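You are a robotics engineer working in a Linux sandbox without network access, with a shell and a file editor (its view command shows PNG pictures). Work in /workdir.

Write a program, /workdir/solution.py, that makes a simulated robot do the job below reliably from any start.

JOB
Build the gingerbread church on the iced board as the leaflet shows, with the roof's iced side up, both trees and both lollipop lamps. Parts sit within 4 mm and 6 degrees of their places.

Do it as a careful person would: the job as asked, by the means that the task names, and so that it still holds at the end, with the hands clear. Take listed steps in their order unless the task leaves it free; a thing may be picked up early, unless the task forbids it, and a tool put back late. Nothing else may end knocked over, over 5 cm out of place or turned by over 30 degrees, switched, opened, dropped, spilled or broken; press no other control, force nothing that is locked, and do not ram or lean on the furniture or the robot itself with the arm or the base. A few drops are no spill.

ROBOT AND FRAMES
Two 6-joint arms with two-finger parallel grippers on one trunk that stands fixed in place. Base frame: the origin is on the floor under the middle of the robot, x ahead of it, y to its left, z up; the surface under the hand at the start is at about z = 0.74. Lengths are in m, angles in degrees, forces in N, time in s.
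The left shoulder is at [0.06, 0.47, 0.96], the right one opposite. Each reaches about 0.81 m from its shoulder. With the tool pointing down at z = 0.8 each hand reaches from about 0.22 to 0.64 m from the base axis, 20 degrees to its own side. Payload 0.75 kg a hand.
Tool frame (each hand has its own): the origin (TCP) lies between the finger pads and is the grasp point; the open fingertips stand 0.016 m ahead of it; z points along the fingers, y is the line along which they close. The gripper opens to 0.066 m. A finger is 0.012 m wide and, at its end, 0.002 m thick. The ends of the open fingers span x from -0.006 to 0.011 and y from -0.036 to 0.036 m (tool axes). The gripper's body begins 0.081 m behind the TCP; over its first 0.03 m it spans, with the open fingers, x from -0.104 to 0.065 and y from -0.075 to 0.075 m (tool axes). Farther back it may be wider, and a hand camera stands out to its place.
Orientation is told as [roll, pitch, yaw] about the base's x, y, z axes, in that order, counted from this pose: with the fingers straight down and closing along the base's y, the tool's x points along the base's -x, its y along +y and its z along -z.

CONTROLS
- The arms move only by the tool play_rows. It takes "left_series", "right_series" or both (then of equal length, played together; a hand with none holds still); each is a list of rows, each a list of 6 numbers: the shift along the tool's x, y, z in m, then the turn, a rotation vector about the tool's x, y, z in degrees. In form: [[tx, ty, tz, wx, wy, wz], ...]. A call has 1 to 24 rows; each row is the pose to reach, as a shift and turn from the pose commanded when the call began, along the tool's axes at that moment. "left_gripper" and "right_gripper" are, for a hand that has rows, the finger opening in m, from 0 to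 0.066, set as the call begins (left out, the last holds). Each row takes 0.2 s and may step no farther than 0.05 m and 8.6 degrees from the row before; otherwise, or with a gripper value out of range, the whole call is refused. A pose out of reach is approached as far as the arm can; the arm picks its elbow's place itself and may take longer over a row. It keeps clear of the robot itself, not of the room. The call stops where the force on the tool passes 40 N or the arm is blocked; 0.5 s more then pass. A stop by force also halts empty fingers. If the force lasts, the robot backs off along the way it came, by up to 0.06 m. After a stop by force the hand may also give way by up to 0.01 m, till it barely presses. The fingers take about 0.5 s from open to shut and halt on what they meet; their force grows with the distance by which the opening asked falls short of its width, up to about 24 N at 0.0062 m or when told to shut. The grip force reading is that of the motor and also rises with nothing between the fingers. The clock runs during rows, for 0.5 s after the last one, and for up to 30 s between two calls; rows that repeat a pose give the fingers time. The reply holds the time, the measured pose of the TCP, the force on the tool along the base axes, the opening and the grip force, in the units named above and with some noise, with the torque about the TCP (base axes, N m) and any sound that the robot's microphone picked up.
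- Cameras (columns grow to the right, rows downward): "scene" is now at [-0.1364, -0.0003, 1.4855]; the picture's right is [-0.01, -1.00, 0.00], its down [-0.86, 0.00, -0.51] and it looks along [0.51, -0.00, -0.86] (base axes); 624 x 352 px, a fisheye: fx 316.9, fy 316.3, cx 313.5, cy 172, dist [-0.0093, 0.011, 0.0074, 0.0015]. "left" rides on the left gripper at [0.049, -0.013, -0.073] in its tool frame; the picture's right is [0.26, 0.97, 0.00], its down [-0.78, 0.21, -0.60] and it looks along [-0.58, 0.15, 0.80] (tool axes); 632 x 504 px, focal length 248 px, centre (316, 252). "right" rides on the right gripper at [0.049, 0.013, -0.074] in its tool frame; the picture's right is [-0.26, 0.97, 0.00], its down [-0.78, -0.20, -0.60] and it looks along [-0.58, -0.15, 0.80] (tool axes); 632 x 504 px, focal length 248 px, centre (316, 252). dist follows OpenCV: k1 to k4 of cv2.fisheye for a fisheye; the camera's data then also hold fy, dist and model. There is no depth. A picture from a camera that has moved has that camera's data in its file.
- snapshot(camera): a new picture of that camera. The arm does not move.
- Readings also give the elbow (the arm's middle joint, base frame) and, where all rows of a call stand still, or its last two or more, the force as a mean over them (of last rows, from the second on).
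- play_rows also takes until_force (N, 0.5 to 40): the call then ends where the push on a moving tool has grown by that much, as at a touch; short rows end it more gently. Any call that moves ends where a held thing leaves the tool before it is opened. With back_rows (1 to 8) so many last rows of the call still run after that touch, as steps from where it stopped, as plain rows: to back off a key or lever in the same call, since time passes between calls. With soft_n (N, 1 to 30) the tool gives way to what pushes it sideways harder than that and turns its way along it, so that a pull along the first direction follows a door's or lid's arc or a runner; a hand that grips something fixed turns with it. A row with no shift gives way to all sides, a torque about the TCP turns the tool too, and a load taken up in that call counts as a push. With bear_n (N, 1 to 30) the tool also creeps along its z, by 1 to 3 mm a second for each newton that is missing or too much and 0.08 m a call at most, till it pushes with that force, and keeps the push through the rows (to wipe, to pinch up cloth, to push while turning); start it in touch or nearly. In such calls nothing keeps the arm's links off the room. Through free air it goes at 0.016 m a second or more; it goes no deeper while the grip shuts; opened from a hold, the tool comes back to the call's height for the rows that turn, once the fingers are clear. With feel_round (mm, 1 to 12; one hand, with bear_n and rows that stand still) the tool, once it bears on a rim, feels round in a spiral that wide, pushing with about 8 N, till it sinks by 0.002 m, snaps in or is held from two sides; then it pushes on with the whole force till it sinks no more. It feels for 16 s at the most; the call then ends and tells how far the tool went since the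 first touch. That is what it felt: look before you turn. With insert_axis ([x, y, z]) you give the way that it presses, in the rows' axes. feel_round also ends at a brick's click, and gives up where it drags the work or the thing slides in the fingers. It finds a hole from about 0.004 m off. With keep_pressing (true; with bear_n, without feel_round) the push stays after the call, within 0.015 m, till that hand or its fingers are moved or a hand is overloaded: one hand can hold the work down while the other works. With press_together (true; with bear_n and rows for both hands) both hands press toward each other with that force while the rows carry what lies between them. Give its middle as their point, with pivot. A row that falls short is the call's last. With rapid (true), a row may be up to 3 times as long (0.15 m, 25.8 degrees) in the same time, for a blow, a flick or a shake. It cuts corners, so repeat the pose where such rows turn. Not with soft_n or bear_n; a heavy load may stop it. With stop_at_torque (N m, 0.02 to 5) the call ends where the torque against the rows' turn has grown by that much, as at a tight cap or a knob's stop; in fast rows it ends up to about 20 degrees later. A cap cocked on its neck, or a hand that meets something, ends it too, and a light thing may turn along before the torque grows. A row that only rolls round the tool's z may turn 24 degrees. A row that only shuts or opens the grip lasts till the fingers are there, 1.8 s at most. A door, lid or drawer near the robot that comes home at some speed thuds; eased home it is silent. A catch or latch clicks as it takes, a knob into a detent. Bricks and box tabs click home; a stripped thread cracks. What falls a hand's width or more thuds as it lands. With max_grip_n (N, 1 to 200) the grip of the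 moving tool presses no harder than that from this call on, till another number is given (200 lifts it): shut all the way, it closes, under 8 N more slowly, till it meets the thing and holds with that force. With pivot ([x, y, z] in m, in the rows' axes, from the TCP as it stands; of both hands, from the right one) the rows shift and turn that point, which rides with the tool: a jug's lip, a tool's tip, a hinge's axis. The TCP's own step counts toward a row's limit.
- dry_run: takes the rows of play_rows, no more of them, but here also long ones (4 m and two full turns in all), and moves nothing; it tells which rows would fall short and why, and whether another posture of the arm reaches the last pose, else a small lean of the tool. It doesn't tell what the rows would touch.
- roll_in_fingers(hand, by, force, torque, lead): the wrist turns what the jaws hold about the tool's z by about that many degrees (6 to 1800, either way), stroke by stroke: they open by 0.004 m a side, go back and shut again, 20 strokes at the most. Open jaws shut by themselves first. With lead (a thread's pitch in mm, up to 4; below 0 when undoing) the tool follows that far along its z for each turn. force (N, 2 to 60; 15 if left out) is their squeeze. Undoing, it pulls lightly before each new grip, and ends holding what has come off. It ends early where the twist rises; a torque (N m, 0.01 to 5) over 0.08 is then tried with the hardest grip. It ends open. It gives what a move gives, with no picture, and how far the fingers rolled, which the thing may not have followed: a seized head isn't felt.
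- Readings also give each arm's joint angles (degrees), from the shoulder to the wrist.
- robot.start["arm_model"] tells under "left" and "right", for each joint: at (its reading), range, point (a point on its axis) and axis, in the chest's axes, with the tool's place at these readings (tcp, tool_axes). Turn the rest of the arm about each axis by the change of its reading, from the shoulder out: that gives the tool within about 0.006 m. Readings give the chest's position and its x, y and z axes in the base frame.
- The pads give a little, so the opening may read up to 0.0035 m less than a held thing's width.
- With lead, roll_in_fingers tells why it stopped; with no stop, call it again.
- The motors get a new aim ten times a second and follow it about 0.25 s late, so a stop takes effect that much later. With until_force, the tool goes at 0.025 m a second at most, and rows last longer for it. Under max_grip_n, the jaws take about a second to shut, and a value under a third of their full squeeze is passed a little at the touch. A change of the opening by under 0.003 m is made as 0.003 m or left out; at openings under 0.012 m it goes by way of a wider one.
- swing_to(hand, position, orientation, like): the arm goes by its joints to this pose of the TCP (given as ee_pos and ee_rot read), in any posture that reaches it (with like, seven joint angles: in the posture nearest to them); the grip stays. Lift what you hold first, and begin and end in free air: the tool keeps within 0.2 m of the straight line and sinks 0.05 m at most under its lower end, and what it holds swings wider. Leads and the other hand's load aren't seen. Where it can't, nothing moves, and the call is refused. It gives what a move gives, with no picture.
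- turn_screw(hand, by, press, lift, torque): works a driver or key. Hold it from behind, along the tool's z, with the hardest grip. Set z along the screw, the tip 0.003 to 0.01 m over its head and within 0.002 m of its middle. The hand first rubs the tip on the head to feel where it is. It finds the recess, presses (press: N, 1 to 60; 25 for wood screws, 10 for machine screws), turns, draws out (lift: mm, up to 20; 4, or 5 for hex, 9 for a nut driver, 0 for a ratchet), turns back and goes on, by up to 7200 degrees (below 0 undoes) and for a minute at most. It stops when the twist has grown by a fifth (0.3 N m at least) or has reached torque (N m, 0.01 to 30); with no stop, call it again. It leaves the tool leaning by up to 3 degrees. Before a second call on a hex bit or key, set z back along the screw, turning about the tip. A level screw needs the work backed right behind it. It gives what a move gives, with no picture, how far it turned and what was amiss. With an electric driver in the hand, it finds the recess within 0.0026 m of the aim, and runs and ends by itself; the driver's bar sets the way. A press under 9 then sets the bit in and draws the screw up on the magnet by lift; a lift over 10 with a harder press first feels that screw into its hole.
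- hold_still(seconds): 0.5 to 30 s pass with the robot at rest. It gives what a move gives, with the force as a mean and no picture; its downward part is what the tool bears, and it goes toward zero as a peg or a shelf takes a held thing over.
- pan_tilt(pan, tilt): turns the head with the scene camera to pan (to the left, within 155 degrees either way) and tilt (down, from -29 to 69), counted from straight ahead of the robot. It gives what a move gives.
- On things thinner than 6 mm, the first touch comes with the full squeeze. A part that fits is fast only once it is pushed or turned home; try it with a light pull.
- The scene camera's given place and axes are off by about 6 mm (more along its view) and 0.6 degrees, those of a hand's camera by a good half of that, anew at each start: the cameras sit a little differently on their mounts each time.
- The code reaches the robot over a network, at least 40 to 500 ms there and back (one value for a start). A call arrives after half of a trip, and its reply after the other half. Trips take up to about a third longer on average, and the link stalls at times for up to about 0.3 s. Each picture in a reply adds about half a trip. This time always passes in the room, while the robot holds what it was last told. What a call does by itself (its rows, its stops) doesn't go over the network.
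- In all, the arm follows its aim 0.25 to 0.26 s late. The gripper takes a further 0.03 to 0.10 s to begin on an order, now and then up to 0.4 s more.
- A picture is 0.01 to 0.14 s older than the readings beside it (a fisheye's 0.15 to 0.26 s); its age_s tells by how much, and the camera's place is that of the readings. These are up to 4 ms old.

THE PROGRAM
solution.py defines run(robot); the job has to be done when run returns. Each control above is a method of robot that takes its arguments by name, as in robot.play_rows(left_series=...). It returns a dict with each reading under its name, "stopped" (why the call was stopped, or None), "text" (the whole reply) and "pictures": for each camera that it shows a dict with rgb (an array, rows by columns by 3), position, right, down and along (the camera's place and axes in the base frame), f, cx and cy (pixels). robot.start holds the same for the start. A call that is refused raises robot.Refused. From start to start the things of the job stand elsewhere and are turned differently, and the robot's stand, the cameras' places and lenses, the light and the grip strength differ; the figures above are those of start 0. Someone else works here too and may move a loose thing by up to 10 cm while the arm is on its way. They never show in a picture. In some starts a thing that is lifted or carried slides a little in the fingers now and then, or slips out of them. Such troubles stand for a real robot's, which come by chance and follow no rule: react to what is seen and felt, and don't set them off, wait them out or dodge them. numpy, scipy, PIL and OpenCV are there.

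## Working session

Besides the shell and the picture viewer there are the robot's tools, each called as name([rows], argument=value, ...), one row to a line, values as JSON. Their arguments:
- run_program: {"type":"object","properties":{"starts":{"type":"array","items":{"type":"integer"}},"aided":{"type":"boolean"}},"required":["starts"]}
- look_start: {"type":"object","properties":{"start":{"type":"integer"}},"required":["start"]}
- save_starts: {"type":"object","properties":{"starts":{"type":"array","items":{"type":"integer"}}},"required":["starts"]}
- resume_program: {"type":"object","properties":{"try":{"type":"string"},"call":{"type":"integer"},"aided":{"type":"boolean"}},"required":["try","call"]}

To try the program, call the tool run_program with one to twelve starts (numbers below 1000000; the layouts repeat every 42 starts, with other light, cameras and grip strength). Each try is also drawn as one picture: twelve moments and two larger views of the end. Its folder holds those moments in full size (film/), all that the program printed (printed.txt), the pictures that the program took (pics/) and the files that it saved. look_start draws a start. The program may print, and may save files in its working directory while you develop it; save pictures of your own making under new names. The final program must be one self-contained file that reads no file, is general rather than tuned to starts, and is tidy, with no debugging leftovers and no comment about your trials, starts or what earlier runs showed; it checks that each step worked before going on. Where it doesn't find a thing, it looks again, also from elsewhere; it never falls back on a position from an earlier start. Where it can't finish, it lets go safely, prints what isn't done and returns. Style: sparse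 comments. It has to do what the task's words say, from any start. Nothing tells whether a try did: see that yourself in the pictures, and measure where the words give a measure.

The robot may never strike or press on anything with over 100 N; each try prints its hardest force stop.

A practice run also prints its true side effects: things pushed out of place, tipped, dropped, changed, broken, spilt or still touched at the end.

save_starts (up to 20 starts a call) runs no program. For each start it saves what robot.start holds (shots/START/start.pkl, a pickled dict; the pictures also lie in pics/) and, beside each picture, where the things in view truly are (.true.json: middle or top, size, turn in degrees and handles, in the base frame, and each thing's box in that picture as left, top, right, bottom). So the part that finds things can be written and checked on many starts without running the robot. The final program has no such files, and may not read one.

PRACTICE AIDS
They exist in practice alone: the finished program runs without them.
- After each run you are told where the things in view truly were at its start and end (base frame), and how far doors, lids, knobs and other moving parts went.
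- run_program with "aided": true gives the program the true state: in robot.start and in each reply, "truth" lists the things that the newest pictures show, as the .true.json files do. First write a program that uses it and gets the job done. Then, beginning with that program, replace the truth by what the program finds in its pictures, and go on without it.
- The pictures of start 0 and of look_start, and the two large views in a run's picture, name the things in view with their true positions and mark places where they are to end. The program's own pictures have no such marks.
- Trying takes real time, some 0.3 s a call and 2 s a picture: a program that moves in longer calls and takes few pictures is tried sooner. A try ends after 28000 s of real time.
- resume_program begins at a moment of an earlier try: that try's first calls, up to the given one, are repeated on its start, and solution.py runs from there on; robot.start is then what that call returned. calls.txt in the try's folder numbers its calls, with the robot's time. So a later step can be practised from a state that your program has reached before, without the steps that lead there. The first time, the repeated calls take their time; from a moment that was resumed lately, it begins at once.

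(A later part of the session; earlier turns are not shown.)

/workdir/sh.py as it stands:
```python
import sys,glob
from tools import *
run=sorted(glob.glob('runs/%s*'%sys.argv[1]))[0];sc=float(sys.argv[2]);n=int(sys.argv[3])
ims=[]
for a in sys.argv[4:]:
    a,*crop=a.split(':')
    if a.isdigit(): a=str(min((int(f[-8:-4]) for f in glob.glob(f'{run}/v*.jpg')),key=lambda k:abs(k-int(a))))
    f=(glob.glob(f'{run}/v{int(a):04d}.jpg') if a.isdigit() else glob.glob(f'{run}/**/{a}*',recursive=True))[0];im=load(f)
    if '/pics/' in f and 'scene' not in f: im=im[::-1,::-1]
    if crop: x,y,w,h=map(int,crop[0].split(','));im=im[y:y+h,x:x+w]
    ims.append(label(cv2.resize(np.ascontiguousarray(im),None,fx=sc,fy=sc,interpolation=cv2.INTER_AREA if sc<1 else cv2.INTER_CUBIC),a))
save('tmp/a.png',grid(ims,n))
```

```bash
cd /workdir && cat src/f_hand.py
```

```text
# ---------------------------------------------------------------- one arm

CROWDED = 'would meet the other arm'


class Hand:
    """An arm with its calibration, its friction model and the pose last commanded."""

    RESIDUAL = spread(0.06, 0.35)
    WIDE, THIN = 66, 5

    def __init__(self, world, side, reply):
        self.world, self.side = world, side
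        self.joints = Joints(world, side)
        self.tool = Body(world, 'tool', self.joints, EYE, self.RESIDUAL)
        self.mount = inv(read_tool(reply, side)) @ read_camera(reply['pictures'][side])
        self.camera = Body(world, 'camera', self.tool, self.mount, spread(0.5, (3, 3, 5)))
        self.joints.q = self.command = inverse(side, read_tool(reply, side))[0]
        self.held, self.width, self.opening, self.force, self.adrift = None, 0, self.WIDE, 0, False
        # Per joint, how far the command leads it: a constant, dry friction, sag by weight, friction by weight.
        self.lead = np.array([[0] * 6, [0.33, 0.03, 0.22, 0.1, 0.12, 0.28], [0, 1.35, 1.15, 5.5, 3.3, 2], [0, 0.78, 0.2, 1.5, 0.5, 0]]).T * DEG
        self.lead_P = np.array([np.diag((0.15 * row + [0.05 * DEG, 0.05 * DEG, 0, 0]) ** 2) for row in self.lead])
        world.hands.append(self)

    @property
    def q(self):
        return self.joints.q + self.joints.local

    def read(self, tool):
        travel = apart(forward(self.side, self.joints.q), tool)
        self.joints.q = inverse(self.side, tool)[0]
        self.world.fade(self.tool, np.exp(-(travel[0] / 150 + travel[1] / 40)), self.RESIDUAL)

    def empty(self, width):
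        """Whether the shut fingers' readings rule out a thing this wide between them."""
        return self.force < 0.8 if width < self.THIN else self.opening < max(width - 6.5, 1.5)

    def solve(self, T):
        return inverse(self.side, T @ inv(self.tool.local))

    def arm(self, q):
        return list(zip((UPPER_ARM_SHAPE, FOREARM_SHAPE), links(self.side, q)[1:]))

    def placed(self):
        return self.arm(self.q) + gripper(self.tool.pose, self.opening)

    def skin(self, q, opening=None, loaded=True):
        frames = links(self.side, q)
        parts = [(UPPER_ARM_SHAPE.skin[5:], frames[1]), (FOREARM_SHAPE.skin, frames[2]),
                 (gripper_skin(round(opening or self.opening)), frames[5] @ self.tool.local)]
        if self.held and loaded:
            parts.append((self.held.shape.skin, frames[5] @ self.tool.local @ self.held.local))
        return np.concatenate([placed_skin(*p) for p in parts])

    def lead_terms(self, q, direction):
        load = weight_torques(self.side, q)
        return np.c_[np.ones(6), direction, load, direction * np.abs(load)]

    def learn(self, direction, travel):
        """Updates the friction model of the joints that have just slid to a stop."""
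        self.lead_P[:, 0, 0] += (0.01 * DEG) ** 2
        for j in np.nonzero(direction * travel > 0.3 * DEG)[0]:
            h, P = self.lead_terms(self.joints.q, direction)[j], self.lead_P[j]
            gain = P @ h / (h @ P @ h + (0.2 * DEG) ** 2)
            self.lead[j] += gain * np.clip(self.command[j] - self.joints.q[j] - h @ self.lead[j], -0.4 * DEG, 0.4 * DEG)
            P -= np.outer(gain, h @ P)


def eased(count):
    """Progress from 0 to 1 in steps of at most 1 / count, slower at both ends."""
    steps = np.r_[0.3, 0.65, np.ones(max(0, int(np.ceil(count - 2.05)))), 0.65, 0.3, 0.15] if count > 1 else np.array([0.6, 0.4])
    return np.cumsum(steps) / steps.sum()


def between(A, B, t):
    return pose(A[:3, :3] @ expm(t * logm(inv(A) @ B))[:3, :3], A[:3, 3] + t * (B[:3, 3] - A[:3, 3]))


class Motion:
    """Plays joint paths as rows and keeps the readings."""

    def __init__(self, robot):
        self.robot, self.world, self.reply = robot, World(), robot.start
        self.hands = [Hand(self.world, side, robot.start) for side in SIDES]

    def other(self, hand):
        return self.hands[hand is self.hands[0]]

    def holder(self, part):
        return next((hand for hand in self.hands if hand.held is part), None)

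    def note(self, reply):
        self.reply = reply
        for hand in self.hands:
            hand.read(read_tool(reply, hand.side))
            hand.opening, hand.force = reply[hand.side + '_opening'] / MM, reply[hand.side + '_gripper_force']

    def anchor(self, hand, q):
        """An absolute move, after which the commanded pose is known."""
        hand.command, hand.adrift = q + dot(hand.lead_terms(q, np.zeros(6)), hand.lead), True
        T = forward(hand.side, hand.command)
        angles = Rotation.from_matrix((T @ DOWN)[:3, :3]).as_euler('xyz', degrees=True)
        like = np.insert(q * READING_SIGN[hand.side] / DEG, 2, 0)
        with contextlib.suppress(self.robot.Refused):
            self.note(self.robot.swing_to(hand=hand.side, position=T[:3, 3].tolist(), orientation=angles.tolist(), like=like.tolist()))
            hand.adrift = bool(self.reply['stopped'])

    def play(self, hand, commands, opening=None, **options):
        if opening is not None:
            options[hand.side + '_gripper'] = float(opening * MM)
        for k in range(0, len(commands), 24):
            origin = forward(hand.side, hand.command)
            twists = [logm(inv(origin) @ forward(hand.side, q)) for q in commands[k:k + 24]]
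            rows = np.array([np.r_[t[3:].round(4), (t[:3] / DEG).round(2)] for t in twists])  # As the robot rounds them.
            try:
                self.note(self.robot.play_rows(**{hand.side + '_series': rows.tolist()}, **options))
                trouble = self.reply['stopped'] or next((t for t in (CROWDED, 'out of reach') if t in self.reply['text']), None)
            except self.robot.Refused as refusal:
                trouble = str(refusal)
            if trouble:
                self.anchor(hand, hand.joints.q)
                raise Failed('the %s arm stopped: %s' % (hand.side, trouble))
            hand.command = inverse(hand.side, origin @ expm(np.r_[rows[-1, 3:] * DEG, rows[-1, :3]]))[0]

    def follow(self, hand, path, hold=1, **options):
        """Plays true joint angles, leading each joint by its sag and by its drag the way it is going."""
        path = np.array([hand.q, *path]) - hand.joints.local
        direction, commands, turning = np.zeros(6), [], path[0].copy()
        for k in range(1, len(path)):
            ahead = path[min(k + 1, len(path) - 1)] - path[k - 1]
            new = np.where(np.abs(ahead) > 0.02 * DEG, np.sign(ahead), direction)
            turning, direction = np.where(new != direction, path[k - 1], turning), new
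            commands.append(path[k] + dot(hand.lead_terms(path[k], direction), hand.lead))
        self.play(hand, commands + commands[-1:] * hold, **options)
        hand.learn(direction, hand.joints.q - turning)

    def joint_path(self, hand, corners, pace):
        path = []
        for a, b in zip([hand.q] + corners, corners):
            poses = [forward(hand.side, a + t * (b - a)) for t in np.linspace(0, 1, 7)]
            mm, degrees = 6 * np.max([apart(A, B) for A, B in zip(poses, poses[1:])], axis=0)
            path += [a + t * (b - a) for t in eased(max(mm / pace, max(degrees, np.abs(b - a).max() / DEG) / 7))]
        return path

    def line_path(self, hand, A, B, pace):
        mm, degrees = apart(A, B)
        path, margin = hand.solve(np.array([between(A, B, t) for t in eased(max(mm / pace, degrees / 4))]))
        if margin.min() < -5 or np.abs(np.diff([hand.q, *path], axis=0)).max() > 25 * DEG:
            raise Failed('a straight move is out of reach')
        return list(path)

    def line(self, hand, T, pace=12, **options):
        self.follow(hand, self.line_path(hand, hand.tool.pose, T, pace), **options)

    def dip(self, hand, above, low, pace):
        """Comes to a pose from above, so that the joints always slide the same way."""
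        self.follow(hand, self.line_path(hand, hand.tool.pose, above, pace) + self.line_path(hand, above, low, pace))

    def sink(self, hand, mm):
        """Goes on straight down with the lead unchanged, which is steadier than a new move."""
        self.play(hand, list(hand.command - hand.q + self.line_path(hand, hand.tool.pose, shift(z=-mm) @ hand.tool.pose, 2)))

    def grip(self, hand, opening, rows=2, **options):
        self.play(hand, [hand.command] * rows, opening, **options)
```

```bash
cd /workdir && cp solution.py tmp/solution_debug068.py && printf 'def run(robot):\n    print(robot.start["text"][:300])\n' > solution.py && python3 sh.py 068_start238 0.8 3 41 65 67 70 73 82
```

```text
(no output)
```

resume_program(try="068_start238", call=56)

```text
start 238: the program ran to its end; ended at 129 s after 0 calls; force stops 0; side effects: church lamp broken; church lamp is still touched; picture: runs/069_start238/film.png
truly, at the start (base frame, m): iced cake board middle [0.489, 0.032, 0.751], turned -88.0 degrees; gingerbread gable middle [0.51, 0.43, 0.804], turned 0.0 degrees; nave wall middle [0.51, 0.296, 0.781], turned 0.0 degrees; roof panel middle [0.34, 0.43, 0.785], turned 0.0 degrees; tower wall middle [0.534, -0.166, 0.81], turned 2.0 degrees; tower wall middle [0.54, -0.299, 0.81], turned 2.0 degrees; cookie tree half middle [0.419, -0.17, 0.779], turned 2.0 degrees; cookie tree half middle [0.425, -0.304, 0.785], turned 2.0 degrees; lollipop middle [0.298, 0.191, 0.751], turned 145.0 degrees; gingerbread gable middle [0.51, 0.364, 0.804], turned 0.0 degrees; nave wall middle [0.51, 0.23, 0.781], turned 0.0 degrees; roof panel middle [0.34, 0.364, 0.785], turned 0.0 degrees; tower wall middle [0.537, -0.232, 0.81], turned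 2.0 degrees; tower wall middle [0.543, -0.365, 0.81], turned 2.0 degrees; cookie tree half middle [0.422, -0.236, 0.779], turned 2.0 degrees; cookie tree half middle [0.428, -0.37, 0.785], turned 2.0 degrees
truly, at the end (base frame, m): iced cake board middle [0.489, 0.032, 0.751], turned -88.0 degrees; gingerbread gable middle [0.51, 0.43, 0.804], turned 0.0 degrees; nave wall middle [0.51, 0.296, 0.781], turned 0.0 degrees; roof panel middle [0.34, 0.43, 0.785], turned 0.0 degrees; tower wall middle [0.534, -0.166, 0.81], turned 2.0 degrees; tower wall middle [0.54, -0.299, 0.81], turned 2.0 degrees; cookie tree half middle [0.419, -0.17, 0.779], turned 2.0 degrees; cookie tree half middle [0.425, -0.304, 0.785], turned 2.0 degrees; lollipop middle [0.295, 0.193, 0.792], turned 146.0 degrees; gingerbread gable middle [0.51, 0.364, 0.804], turned 0.0 degrees; nave wall middle [0.51, 0.23, 0.781], turned 0.0 degrees; roof panel middle [0.34, 0.364, 0.785], turned 0.0 degrees; tower wall middle [0.537, -0.232, 0.81], turned 2.0 degrees; tower wall middle [0.543, -0.365, 0.81], turned 2.0 degrees; cookie tree half middle [0.422, -0.236, 0.779], turned 2.0 degrees; cookie tree half middle [0.428, -0.37, 0.785], turned 2.0 degrees
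clock: 128.9
left_ee_pos: [0.2898, 0.1795, 0.8004]
left_ee_rot: [-14.2, -0.4, -119.0]
left_ft_force: [0.0, -0.7, -2.4]
left_torque: [-0.1, -0.01, -0.02]
left_opening: 0.004
left_gripper_force: 2.6
left_joint angles: [48.9, 28.2, 0.0, 104.2, 5.9, 61.0, -73.7]
left_elbow: [0.1879, 0.3241, 1.1961]
righ
```

View /workdir/tmp/a.png

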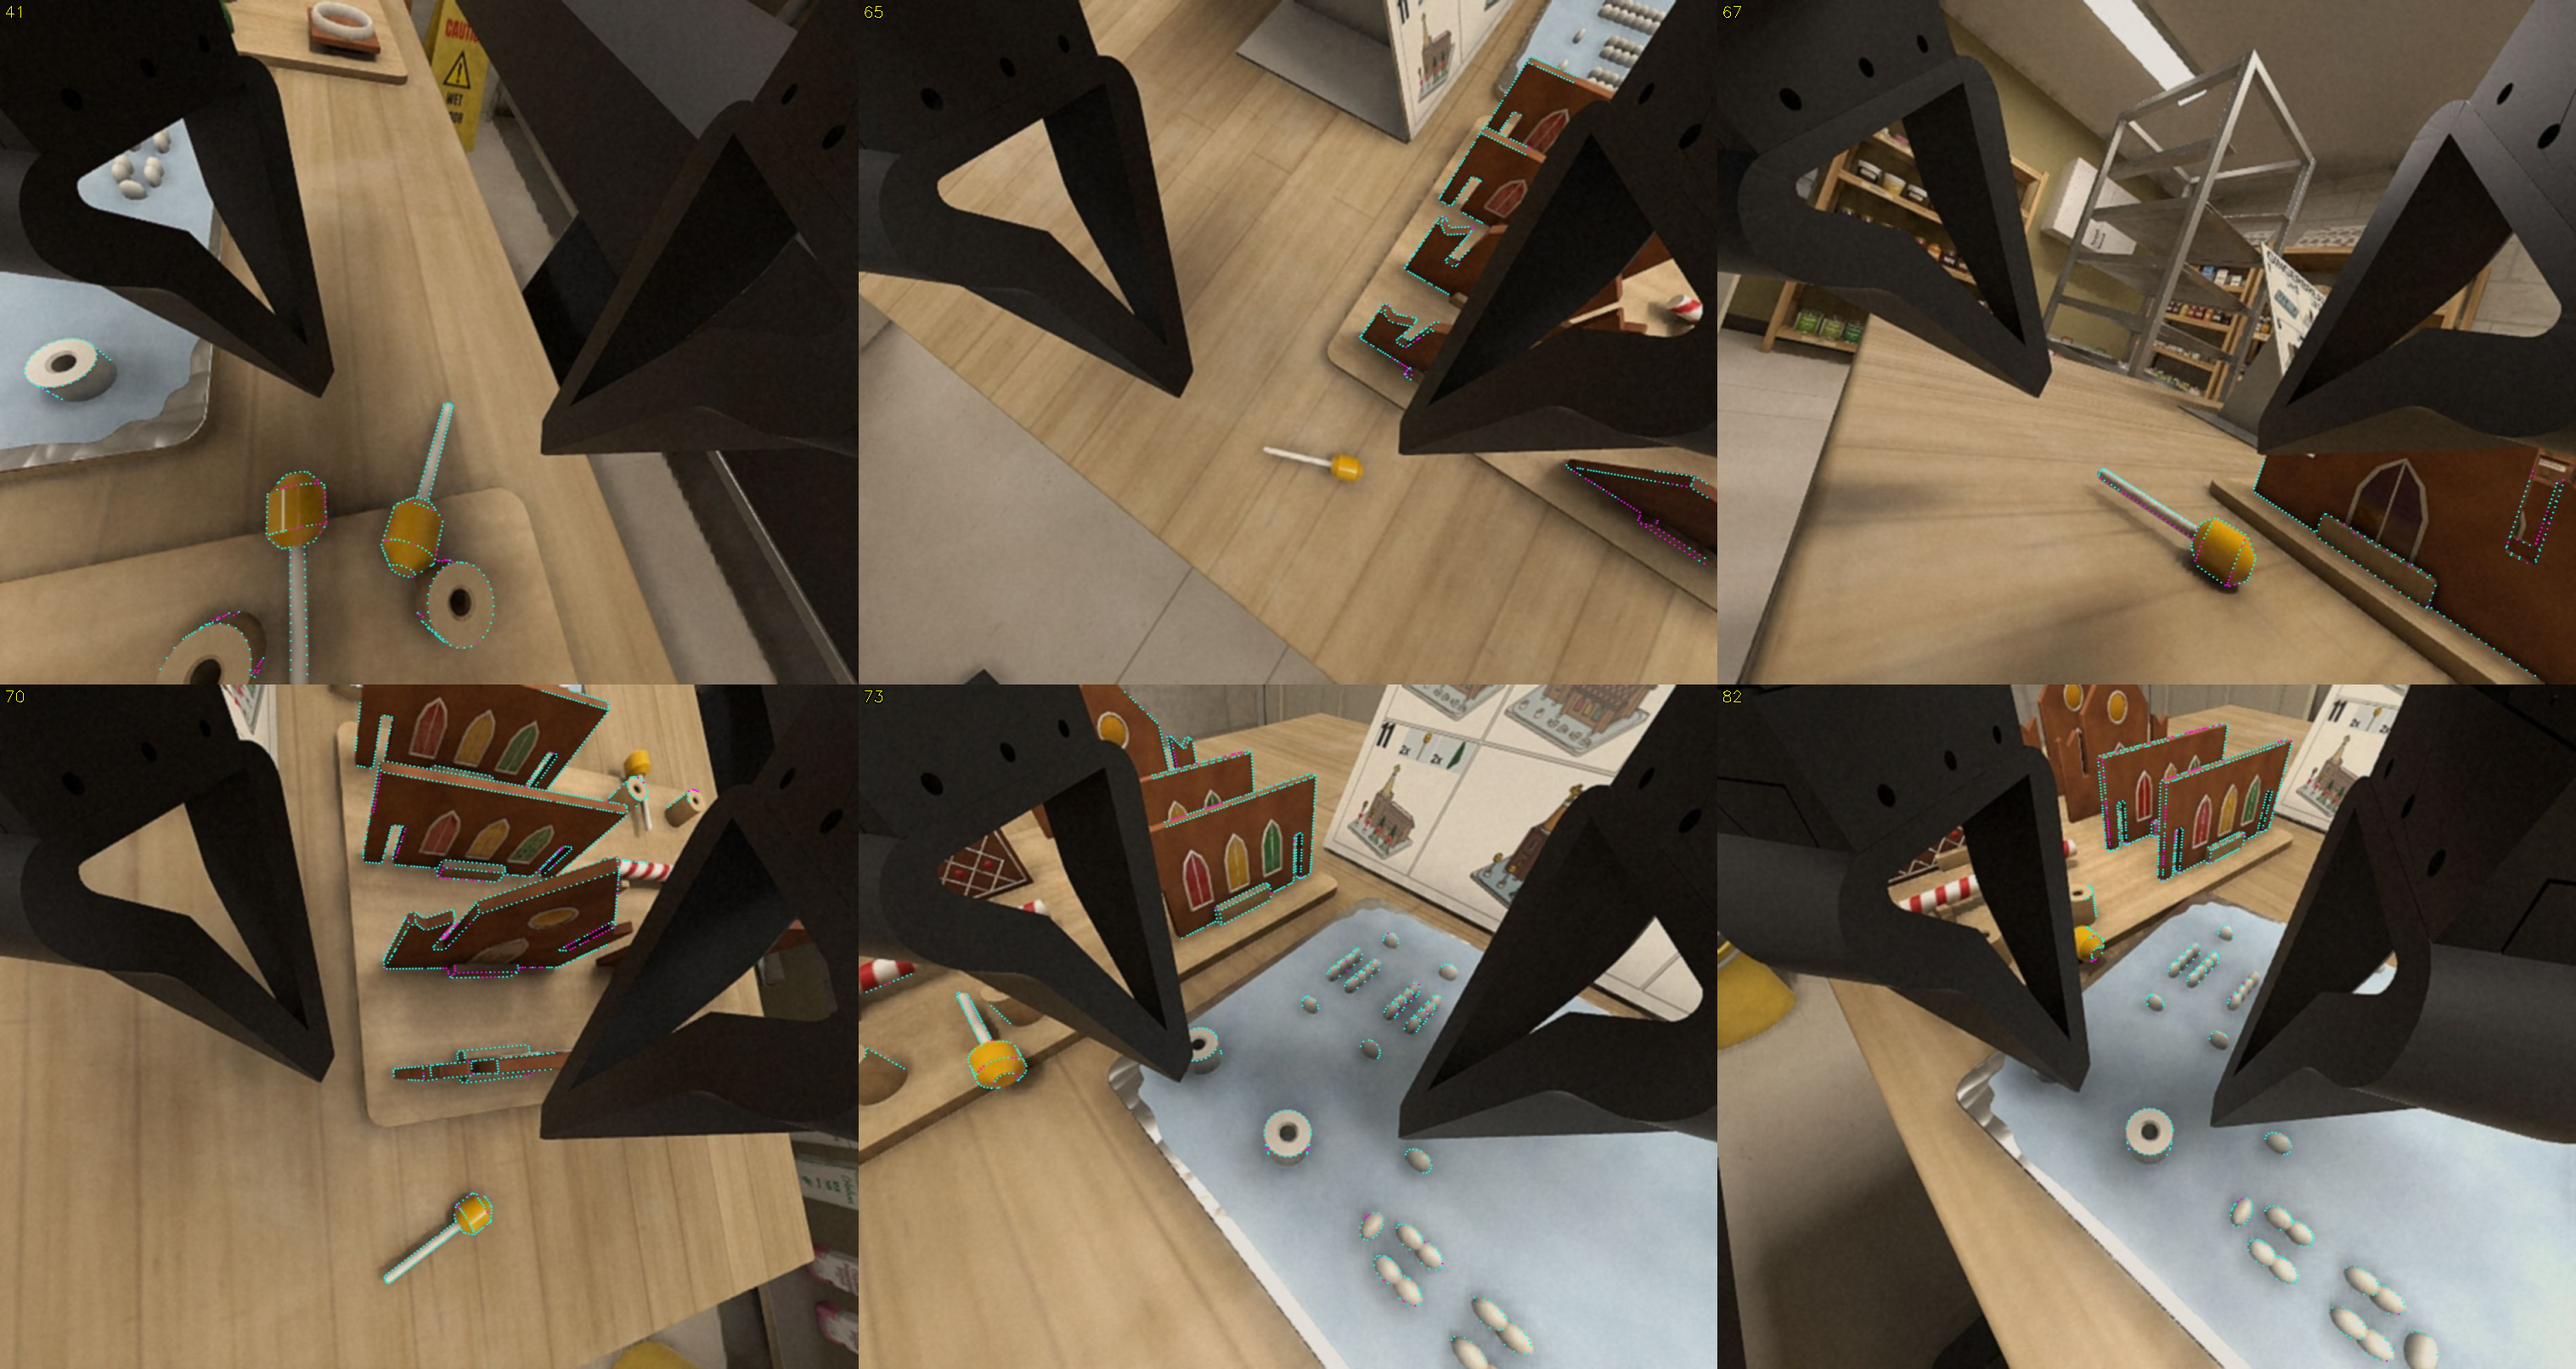

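```bash
cd /workdir && printf 'def run(robot):\n    print(robot.start["left_opening"], robot.start["left_gripper_force"])\n' > solution.py
```

```text
(no output)
```

resume_program(try="068_start238", call=54)

```text
start 238: the program ran to its end; ended at 124 s after 0 calls; force stops 0; side effects: church lamp broken; picture: runs/070_start238/film.png
truly, at the start (base frame, m): iced cake board middle [0.489, 0.032, 0.751], turned -88.0 degrees; gingerbread gable middle [0.51, 0.43, 0.804], turned 0.0 degrees; nave wall middle [0.51, 0.296, 0.781], turned 0.0 degrees; roof panel middle [0.34, 0.43, 0.785], turned 0.0 degrees; tower wall middle [0.534, -0.166, 0.81], turned 2.0 degrees; tower wall middle [0.54, -0.299, 0.81], turned 2.0 degrees; cookie tree half middle [0.419, -0.17, 0.779], turned 2.0 degrees; cookie tree half middle [0.425, -0.304, 0.785], turned 2.0 degrees; lollipop middle [0.298, 0.191, 0.751], turned 145.0 degrees; gingerbread gable middle [0.51, 0.364, 0.804], turned 0.0 degrees; nave wall middle [0.51, 0.23, 0.781], turned 0.0 degrees; roof panel middle [0.34, 0.364, 0.785], turned 0.0 degrees; tower wall middle [0.537, -0.232, 0.81], turned 2.0 degrees; tower wall middle [0.543, -0.365, 0.81], turned 2.0 degrees; cookie tree half middle [0.422, -0.236, 0.779], turned 2.0 degrees; cookie tree half middle [0.428, -0.37, 0.785], turned 2.0 degrees
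truly, at the end (base frame, m): iced cake board middle [0.489, 0.032, 0.751], turned -88.0 degrees; gingerbread gable middle [0.51, 0.43, 0.804], turned 0.0 degrees; nave wall middle [0.51, 0.296, 0.781], turned 0.0 degrees; roof panel middle [0.34, 0.43, 0.785], turned 0.0 degrees; tower wall middle [0.534, -0.166, 0.81], turned 2.0 degrees; tower wall middle [0.54, -0.299, 0.81], turned 2.0 degrees; cookie tree half middle [0.419, -0.17, 0.779], turned 2.0 degrees; cookie tree half middle [0.425, -0.304, 0.785], turned 2.0 degrees; lollipop middle [0.296, 0.191, 0.751], turned 146.0 degrees; gingerbread gable middle [0.51, 0.364, 0.804], turned 0.0 degrees; nave wall middle [0.51, 0.23, 0.781], turned 0.0 degrees; roof panel middle [0.34, 0.364, 0.785], turned 0.0 degrees; tower wall middle [0.537, -0.232, 0.81], turned 2.0 degrees; tower wall middle [0.543, -0.365, 0.81], turned 2.0 degrees; cookie tree half middle [0.422, -0.236, 0.779], turned 2.0 degrees; cookie tree half middle [0.428, -0.37, 0.785], turned 2.0 degrees
0.0127 0.0
```

```bash
cd /workdir; cat src/i_plan.py
```

```text
# ---------------------------------------------------------------- grasps and hand-overs

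SPINS = [turn('z', a) for a in range(0, 360, 15)]
SYMMETRIES = {'roof panel': [EYE], 'cap': SPINS[::6], 'spire': SPINS, 'lollipop': SPINS,
              'candy cane': SPINS + [S @ turn('x', 180) for S in SPINS]}
# Where round things may be held: height on the axis, width, cost.
BARRELS = {'lollipop': [(58, 17.8, 0), (40, 4.1, 14), (28, 4.1, 14), (18, 4.1, 15)],
           'spire': [(74, 17, 0), (55, 22.5, 0), (40, 28.4, 0), (25, 34.3, 0), (7, 39.2, 0.5)],
           'candy cane': [(z, 11.8, z / 40) for z in (0, 15, 30, 45)]}
# Where plates may be held by their edges: x, z, width.
EDGES = {'gable': [(53.3, 46, 19.3)], 'nave wall': [(64.3, 25, 11.2)], 'lower tree half': [(0, 5, 51.8)],
         'upper tree half': [(0, 5, 51.8)], 'lower tower wall': [(0, 72, 32.6), (28.8, 72, 10.2)],
         'upper tower wall': [(0, 53, 32.6), (28.8, 53, 10.2)], 'cross': [(0, 23.5, 27.6), (0, 33, 8.2)]}
PAD = np.array([(x, 0, z) for x in (-1, 3, 7) for z in (-6, -1, 4, 9, 14)]) * MM
BACK_OFF, ROOM_TO_GRASP, ROOM_TO_LET_GO = 45, 16, 9


def symmetries(kind):
    return np.array(SYMMETRIES.get(kind, SPINS[::12]))


def face_grasps(shape, sides):
    run, pitch = np.arange(-110, 110), min(10, shape.radius / MM / 6)
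    for tilt, offset in itertools.product(range(-120, 121, 15), np.arange(-7, 8) * pitch):
        start = moved(EYE, shape.middle) @ turn('y', tilt) @ DOWN @ shift(offset)
        inside = shape.distance(apply(start, np.outer(run, [0, 0, MM]))) < 0
        for depth, side in itertools.product((-6, 3, 12) if inside.any() else (), sides):
            G = start @ shift(z=run[inside.argmax()] + depth) @ side @ shift(-3)
            cover = np.mean(shape.distance(apply(G, PAD)) < 0)
            if cover > 0.45:
                yield G, 6, 6 * (1 - cover) ** 2 + abs(G[0, 3]) / (50 * MM) + abs(tilt) / 150


def edge_grasps(kind):
    for (x, z, width), angle, side in itertools.product(EDGES.get(kind, ()), range(0, 360, 15), (90, -90)):
        for reach in (5, 13.8) if kind == 'cross' else (13.8,) if 45 <= angle % 180 <= 135 else ():
            G = shift(x, 0, z) @ turn('x', angle) @ DOWN @ turn('z', side) @ shift(-3, 0, -reach)
            yield G, width, (0.6 + reach / 15 if kind == 'cross' else 4) + abs(angle % 180 - 90) / 100


def round_grasps(kind):
    for (height, width, cost), tilt, reach in itertools.product(BARRELS[kind], range(-135, 136, 15), (1, 6, 10, 12.5)):
        G = shift(z=height) @ turn('y', tilt) @ DOWN @ shift(-3, 0, -reach)
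        on_slope = np.clip(67.5 - apply(G, PAD)[:, 2].min() / MM, 0, 6) * (kind == 'spire' and height > 12.5)  # It would squeeze out.
        yield G, width, cost + on_slope / 4 + (reach / 11) ** 3 / 2 + abs(tilt) / 150


def cap_grasps():
    for tilt, offset, reach in itertools.product(range(-75, 76, 15), (-20, -10, 0, 10, 20), (8, 12)):
        yield shift(offset, 0, 2.5) @ turn('y', tilt) @ DOWN @ shift(-3, 0, -reach), 58, abs(offset) / 25 + abs(tilt) / 100
    for spin, tilt, side in itertools.product((0, 45), (-20, 0, 20), SPINS[::12]):
        yield turn('z', spin) @ shift(0, 23.3, 9) @ turn('y', tilt) @ DOWN @ side @ shift(-3, 0, -12.5), 6, 2


@functools.cache
def grasps(kind):
    """Tool poses in the part's frame, the widths held, and costs."""
    shape = SHAPES[kind]
    found = (round_grasps(kind) if kind in BARRELS else cap_grasps() if kind == 'cap' else
             [*face_grasps(shape, SPINS[::12] if kind == 'roof panel' else [EYE]), *edge_grasps(kind)])
    found = [(G, width, cost) for G, width, cost in found if shape.clearance(gripper_skin(round(width) + 2), G, 3) > -0.3]
    if kind in BARRELS:
        found = [(G, width, cost) for G, width, cost in found for skin in [gripper_skin(opened(kind, width, ROOM_TO_LET_GO))]
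                 if all(shape.clearance(skin, G @ shift(z=-back), 3) > 2 for back in (10, 20, 30, 40))]
    return [np.array(column) for column in zip(*found)]


def gripper_balls(G, widths):
    """A rough hull of the gripper at each grasp: centres and radii."""
    balls = np.array([(x, e * y, z, r) for x, y, z, r in ((3, 3, 8, 4), (2, 5, -8, 9), (0, 14, -45, 20), (0, 52, -92, 24))
                      for e in (1, -1)] + [(0, 0, -110, 36), (-70, 0, -115, 30), (46, 0, -86, 17), (0, 0, -170, 34)], float)
    centres = balls[:, :3] + widths[:, None, None] / 2 * np.outer(np.r_[[1, -1] * 3, [0] * 6], [0, 1, 0])
    return (centres @ G[:, :3, :3].transpose(0, 2, 1) + G[:, None, :3, 3] / MM).astype(np.float32), balls[:, 3]


def pair_costs(kind, G, widths, H, other_widths):
    """For each grasp G and each grasp H: a cost of holding both at once, and which symmetry H takes for it."""
    (A, radii), stride = gripper_balls(G, widths), 3 if kind in BARRELS else 1
    S = symmetries(kind)[::stride]
    room = np.full((len(S), len(G), len(H)), 40, np.float32)
    for s, turned in enumerate(S):
        B = gripper_balls(turned @ H, other_widths)[0]
        for a, b in itertools.product(range(len(radii)), repeat=2):
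            squares = dot(A[:, a], A[:, a])[:, None] + dot(B[:, b], B[:, b]) - 2 * A[:, a] @ B[:, b].T
            np.minimum(room[s], np.sqrt(np.abs(squares)) - radii[a] - radii[b], out=room[s])
    # Fingers that point at each other from left and right suit the two arms best.
    cosine = np.einsum('ai,sbi->sab', G[:, :3, 2], (S[:, None] @ H)[..., :3, 2])
    costs = np.where(room > 7, 3 + 16 / np.maximum(room, 7) + 1.5 * np.abs(cosine + 0.3), np.inf)
    return costs.min(0).astype(np.float32), (stride * costs.argmin(0)).astype(np.int8)


@functools.cache
def all_pair_costs(kind):
    return pair_costs(kind, *grasps(kind)[:2], *grasps(kind)[:2])


def reach_cost(hand, ways, elbow=0):
    """Of a series of tool poses (first axis) to be passed in straight lines. With its elbow bent less, the arm is unsteady."""
    q, margin = hand.solve(ways)
    margin = np.where(np.abs(q - q[0]).max((0, -1)) < 50 * DEG, margin.min(0), -1)
    stretch = np.maximum(elbow - q[0, ..., 2] / DEG, 0)
    return np.where(margin > 2, (np.maximum(22 - margin, 0) / 12) ** 2 + (stretch / 8) ** 2, np.inf)


def opened(kind, width, room):
    """The opening around a width; a finger that goes into a slot has little room."""
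    in_slot = kind.endswith(('wall', 'gable')) and width > 6
    return min(round(width) + (min(room, 5) if in_slot else room), Hand.WIDE)


class Stage:
    """The ways to hold a part where it is picked up or set down; clearance is checked only on demand."""

    def __init__(self, hands, poses, extras, G, widths, openings, lift, obstacles, graze=0.8, elbow=0):
        self.hands, self.poses, self.widths, self.openings = hands, poses, widths, openings
        self.obstacles, self.graze = obstacles, graze
        T = poses[:, None] @ G
        self.ways = np.array([T, T @ shift(z=-15), T @ shift(z=-BACK_OFF), *(shift(z=lift * t) @ T for t in (0.15, 0.5, 1))])
        self.options = np.array([[reach_cost(hand, ways, elbow) for ways in self.ways.swapaxes(0, 1)] for hand in hands]) + extras
        self.costs, self.chosen = self.options.min(1), {}

    def check(self, h, g):
        hand, options = self.hands[h], self.options[h, :, g]
        order = np.argsort(options)[:np.isfinite(options).sum()]
        centres, radii = gripper_balls(self.ways[0, order, g], np.full(len(order), self.openings[g]))
        room = self.obstacles.distance(centres.reshape(-1, 3) * MM, 36 * MM).reshape(-1, len(radii)) / MM
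        self.costs[h, g], self.chosen[h, g] = np.inf, None
        for s in order[(room > 0.7 * radii).all(1)][:12]:
            least = 7
            for k, q in enumerate(hand.solve(self.ways[:, s, g])[0]):
                skin = hand.skin(q, self.openings[g] if k < 3 else self.widths[g], loaded=False)
                gap = self.obstacles.clearance(skin, reach=7)
                least = min(least, gap)
                cost = options[s] + (7 - least) ** 2 / 15 + 8 * max(0.8 - least, 0)
                if gap < (1.5 if k == 2 else -self.graze) or cost > self.costs[h, g] - 0.2:
                    break
            else:
                self.costs[h, g], self.chosen[h, g] = cost, self.poses[s]

    def settle(self, rest):
        """Checks the cheapest holds, given the cost of the rest of the way, until the best one is sure."""
        while True:
            h, g = np.unravel_index((self.costs + rest).argmin(), self.costs.shape)
            if (self.costs + rest)[h, g] == np.inf:
                return None
            if (h, g) in self.chosen:
                return h, g
            self.check(h, g)


class Planner(Sight):
    """Chooses the chain of grasps that takes a part to its place."""

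    def meeting(self, kind, giver, G, width, H, other_width, obstacles):
        """A pose of the part in which the other hand can take it by H."""
        taker = self.other(giver)
        for (A, a), (B, b) in itertools.permutations(((G, width), (H, other_width))):
            holding, coming = Obstacles(gripper(A, a)), gripper_skin(opened(kind, b, ROOM_TO_GRASP))
            if any(holding.clearance(coming, B @ shift(z=-back), 12) < 3.5 + back / 6 for back in (0, 20, BACK_OFF)):
                return None
        T = np.tile(EYE, (2500, 1, 1))
        T[:, :3, :3] = Rotation.from_quat(self.rng.standard_normal((len(T), 4))).as_matrix()
        T[:, :3, 3] = self.rng.uniform([0.3, -0.12, 0.9], [0.42, 0.12, 1.08], (len(T), 3))
        cost = 6 * T[:, 2, 3] + sum(reach_cost(hand, np.array([T @ K, T @ K @ shift(z=-BACK_OFF)]))
                                    for hand, K in ((giver, G), (taker, H)))
        for k in np.argsort(cost)[:min(25, np.isfinite(cost).sum())]:
            postures = [(hand, hand.solve(T[k] @ np.array([K, K @ shift(z=-BACK_OFF)]))[0]) for hand, K in ((giver, G), (taker, H))]
            skins = [np.concatenate([hand.skin(q, Hand.WIDE, False) for q in qs]) for hand, qs in postures]
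            arms = [Obstacles([link for q in qs for link in hand.arm(q)]) for hand, qs in postures]
            if all(o.clearance(skin) > 22 for o, skin in zip([obstacles] * 3 + arms, [placed_skin(SHAPES[kind].skin, T[k])] + skins + skins[::-1])):
                return T[k]
        return None

    def picking(self, part, G, widths, costs, lift, obstacles):
        upright = turn('z', np.arctan2(part.pose[2, 1], part.pose[2, 0]) / DEG * (part.kind in BARRELS))
        openings = [opened(part.kind, w, ROOM_TO_LET_GO) for w in widths]
        return Stage(self.hands, part.pose @ upright @ symmetries(part.kind), costs, G, widths, openings, lift, obstacles,
                     0.8 if part.parent else 2.8)

    def plan(self, part, goal):
        """Returns the holds (hand, grasp, width, the part's pose when taken), the pose to let go at, and the cost."""
        kind, holder = part.kind, self.holder(part)
        G, widths, costs = grasps(kind)
        jitter = min(goal.setbacks, 1.5) * np.random.default_rng(goal.setbacks).random(len(costs))
        costs = np.where(widths < Hand.THIN, np.inf, costs + jitter)
        pairs, turns = all_pair_costs(kind)
        if holder:
            row = pair_costs(kind, inv(part.local)[None], np.array([holder.width]), G, widths)
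            G, widths, costs = np.r_[G, [inv(part.local)]], np.r_[widths, holder.width], np.r_[costs, 0]
            pairs, turns = np.pad(np.r_[pairs, row[0]], ((0, 0), (0, 1)), constant_values=np.inf), np.r_[turns, row[1]]
        obstacles, S, target = self.obstacles([part]), symmetries(kind), self.board.pose @ goal.target()
        openings = [opened(kind, w, ROOM_TO_LET_GO) for w in widths]
        releases = np.array([R @ turned for R, _ in goal.releases for turned in S])
        place = Stage(self.hands, target @ releases, np.repeat([c for _, c in goal.releases], len(S))[:, None] + 2 * costs, G,
                      widths, openings, goal.hover, obstacles, elbow=68 if kind == 'nave wall' else 55)
        pick = self.picking(part, G, widths, 0.7 * costs, 40, obstacles)
        if holder:
            first = self.hands.index(holder), len(G) - 1
            pick.costs[:] = np.inf
            pick.costs[first], pick.chosen[first] = 0, part.pose
        pairs, meetings = np.array([pairs + 0.7 * costs] * 2, np.float32), {}
        for _ in range(600):
            chain = cheapest_chain(pick, pairs, place)
            if not chain:
                break
            steps = [(h, a, b) for (h, a), (_, b) in zip(chain, chain[1:])]
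            for h, a, b in set(steps) - set(meetings):
                meetings[h, a, b] = self.meeting(kind, self.hands[h], G[a], widths[a], S[turns[a, b]] @ G[b], widths[b], obstacles)
                if meetings[h, a, b] is None:
                    alike = [(norm(G[:, :3, 3] - G[k, :3, 3]) < 11 * MM) & (norm(G[:, :3, :3] - G[k, :3, :3]).max(1) < 0.1)
                             for k in (a, b)]
                    pairs[h] += 0.4 * np.outer(*alike)
                    pairs[h, a, b] = np.inf
            if all(meetings[step] is not None for step in steps):
                (h, g), twist = chain[0], inv(part.pose) @ pick.chosen[chain[0]]
                holds = [(self.hands[h], twist @ G[g], widths[g], part.pose)]
                for h, a, b in steps:
                    at, twist = meetings[h, a, b] @ inv(twist), twist @ S[turns[a, b]]
                    holds.append((self.hands[1 - h], twist @ G[b], widths[b], at))
                cost = pick.costs[chain[0]] + 12 * len(steps) + place.costs[chain[-1]]
                return holds, inv(target) @ place.chosen[chain[-1]] @ inv(twist), cost
        return [], None, np.inf


def cheapest_chain(pick, pairs, place):
    """The (hand, grasp) pairs from picking to placing, with at most three hand-overs."""
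    def spread_out(costs, matrices):
        stages = [costs]
        for _ in range(3):
            stages.append(np.array([(c[c < np.inf, None] + m[c < np.inf]).min(0, initial=np.inf)
                                    for c, m in zip(stages[-1], matrices)])[::-1])
        return np.array(stages)

    while True:
        arrivals = spread_out(pick.costs.astype(np.float32), pairs)
        last = place.settle(arrivals.min(0))
        if not last:
            return None
        chain = [last]
        for before in arrivals[:arrivals[:, last[0], last[1]].argmin()][::-1]:
            h, g = 1 - chain[0][0], chain[0][1]
            chain.insert(0, (h, (before[h] + pairs[h, :, g]).argmin()))
        if chain[0] in pick.chosen:
            return chain
        pick.check(*chain[0])
        pick.settle(spread_out(place.costs.astype(np.float32), pairs[::-1].transpose(0, 2, 1)).min(0))


# ---------------------------------------------------------------- the leaflet

class Goal:
    """A place on the board.

    `gates` are the heights (top, bottom) above the release between which the way is tight, `slack` is how far the part
    may be set off the middle of its supports, and `askew` is the share of the allowed error that is put up with."""

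    def __init__(self, kind, at, gates, supports=(), releases=((EYE, 0),), slack=0, askew=0.9):
        self.kind, self.at, self.gates, self.supports, self.releases = kind, at, gates, supports, releases
        self.hover, self.slack, self.askew, self.part, self.setbacks = gates[0][0] + 13, np.array(slack), askew, None, 0
        self.play, self.nudges = (5, 12) if kind == 'lollipop' else (0.8, 3)
        self.lag = 1.8 if supports and kind != 'cross' else 3
        self.low_enough = 0.7 - releases[0][0][2, 3] / MM  # Pressed down, a part slides sideways.

    def ahead(self, height):
        """The gates that a part at this height has not yet passed."""
        return [(top, bottom) for top, bottom in self.gates if height > bottom - 3.5 or not bottom]

    def miss(self, local=None):
        """How far the part, or another pose of it, is from its place, as a share of what is allowed."""
        off, middle = inv(self.at) @ (self.part.local if local is None else local), self.part.shape.middle
        degrees = np.arccos(min(off[2, 2], 1)) / DEG if self.kind in BARRELS else apart(off, EYE)[1]
        return max(norm(apply(off, middle) - middle) / (4 * MM), degrees / 6)

    def crooked(self):
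        """Whether the part stands off in a way that putting it in anew would mend."""
        return (self.miss() > self.askew and all(g.part for g in self.supports)
                and self.miss() > self.miss(shift(*self.toward_place()) @ self.target()) + 0.3)

    def toward_place(self):
        """A shift of the target, in mm, that keeps the errors of stacked parts from adding up."""
        return np.clip((self.at - self.target())[:2, 3] / MM, -self.slack, self.slack)

    def target(self, lift=0):
        """The place on the board, shifted and turned to suit where the supports really stand."""
        rows, offsets = [[0, 0, 2 * MM]], [0]
        for support in self.supports:
            point = apply(inv(support.at), self.at[:3, 3] + [0, 0, lift * MM]) * [1, 0, 1]
            nominal = apply(support.at, point)
            x, y, _ = nominal - self.at[:3, 3]
            rows += [[1, 0, -y], [0, 1, x]]
            offsets += list(apply(support.part.local, point) - nominal)[:2]
        x, y, yaw = np.linalg.lstsq(np.array(rows), np.array(offsets))[0]
        return pose((turn('z', yaw / DEG) @ self.at)[:3, :3], self.at[:3, 3] + [x, y, 0])


def leaflet():
    across, tower, nave = turn('z', 90), shift(TOWER_U, AXIS_V), shift(NAVE_U, AXIS_V)
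    gables = [Goal('gable', shift(u, AXIS_V) @ across, [(8, 0)]) for u in GABLE_U]
    naves = [Goal('nave wall', nave @ shift(y=v), [(76, 68), (41, 33), (0, 0)], gables) for v in (40, -40)]
    lower = [Goal('lower tower wall', tower @ shift(u) @ across, [(8, 0)]) for u in (20, -20)]
    upper = [Goal('upper tower wall', tower @ shift(y=v), [(125, 125), (62, 62), (0, 0)], lower) for v in (20, -20)]
    roof = [Goal('roof panel', nave @ turn('z', a) @ shift(0, -54.3, 57.6) @ turn('x', -45) @ shift(y=-2.93), [(7, 0)], gables,
                 [(shift(0, 2.93, 0.5) @ turn('x', tilt) @ shift(y=-2.93), tilt / 5) for tilt in (1, 5, 9, 12, 15, 18)], (5, 0.2), 0.75)
            for a in (180, 0)]
    cap = Goal('cap', tower @ shift(z=125.4), [(6, 0)], lower + upper, slack=0.8, askew=0.6)
    cane = Goal('candy cane', nave @ shift(z=117.3) @ turn('y', 90), [(4, 0)], gables,
                [(shift(-rise), rise / 4) for rise in (0, 2, 4)], (5, 0.2), 0.62)
    spire = Goal('spire', tower @ shift(z=130.7), [(8, 0)], [cap], slack=0.6, askew=0.66)
    cross = Goal('cross', tower @ shift(z=211.5), [(9, 0)], [spire], [(shift(z=3.5), 0)], 0.6, 0.75)
    trunks = [Goal('lower tree half', shift(u, FRONT_V), [(8, 0)]) for u in TREE_U]
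    lamps = [Goal('lollipop', shift(u, FRONT_V), [(9, 0)], releases=[(shift(z=4.2), 0)], askew=0.62) for u in LAMP_U[::-1]]
    crowns = [Goal('upper tree half', trunk.at @ across, [(42, 42), (14, 0)], [trunk], [(shift(z=20), 0)]) for trunk in trunks]
    return [*gables, *naves, *lower, *upper, *roof, cap, cane, spire, cross, *trunks, *crowns, *lamps]
```

resume_program(try="068_start238", call=48)

```text
start 238: the program ran to its end; ended at 114 s after 0 calls; force stops 0; side effects: church lamp broken; picture: runs/071_start238/film.png
truly, at the start (base frame, m): iced cake board middle [0.489, 0.032, 0.751], turned -88.0 degrees; gingerbread gable middle [0.51, 0.43, 0.804], turned 0.0 degrees; nave wall middle [0.51, 0.296, 0.781], turned 0.0 degrees; roof panel middle [0.34, 0.43, 0.785], turned 0.0 degrees; tower wall middle [0.534, -0.166, 0.81], turned 2.0 degrees; tower wall middle [0.54, -0.299, 0.81], turned 2.0 degrees; cookie tree half middle [0.419, -0.17, 0.779], turned 2.0 degrees; cookie tree half middle [0.425, -0.304, 0.785], turned 2.0 degrees; lollipop middle [0.298, 0.191, 0.751], turned 145.0 degrees; gingerbread gable middle [0.51, 0.364, 0.804], turned 0.0 degrees; nave wall middle [0.51, 0.23, 0.781], turned 0.0 degrees; roof panel middle [0.34, 0.364, 0.785], turned 0.0 degrees; tower wall middle [0.537, -0.232, 0.81], turned 2.0 degrees; tower wall middle [0.543, -0.365, 0.81], turned 2.0 degrees; cookie tree half middle [0.422, -0.236, 0.779], turned 2.0 degrees; cookie tree half middle [0.428, -0.37, 0.785], turned 2.0 degrees
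truly, at the end (base frame, m): iced cake board middle [0.489, 0.032, 0.751], turned -88.0 degrees; gingerbread gable middle [0.51, 0.43, 0.804], turned 0.0 degrees; nave wall middle [0.51, 0.296, 0.781], turned 0.0 degrees; roof panel middle [0.34, 0.43, 0.785], turned 0.0 degrees; tower wall middle [0.534, -0.166, 0.81], turned 2.0 degrees; tower wall middle [0.54, -0.299, 0.81], turned 2.0 degrees; cookie tree half middle [0.419, -0.17, 0.779], turned 2.0 degrees; cookie tree half middle [0.425, -0.304, 0.785], turned 2.0 degrees; lollipop middle [0.297, 0.191, 0.751], turned 143.0 degrees; gingerbread gable middle [0.51, 0.364, 0.804], turned 0.0 degrees; nave wall middle [0.51, 0.23, 0.781], turned 0.0 degrees; roof panel middle [0.34, 0.364, 0.785], turned 0.0 degrees; tower wall middle [0.537, -0.232, 0.81], turned 2.0 degrees; tower wall middle [0.543, -0.365, 0.81], turned 2.0 degrees; cookie tree half middle [0.422, -0.236, 0.779], turned 2.0 degrees; cookie tree half middle [0.428, -0.37, 0.785], turned 2.0 degrees
0.0141 0.0
```

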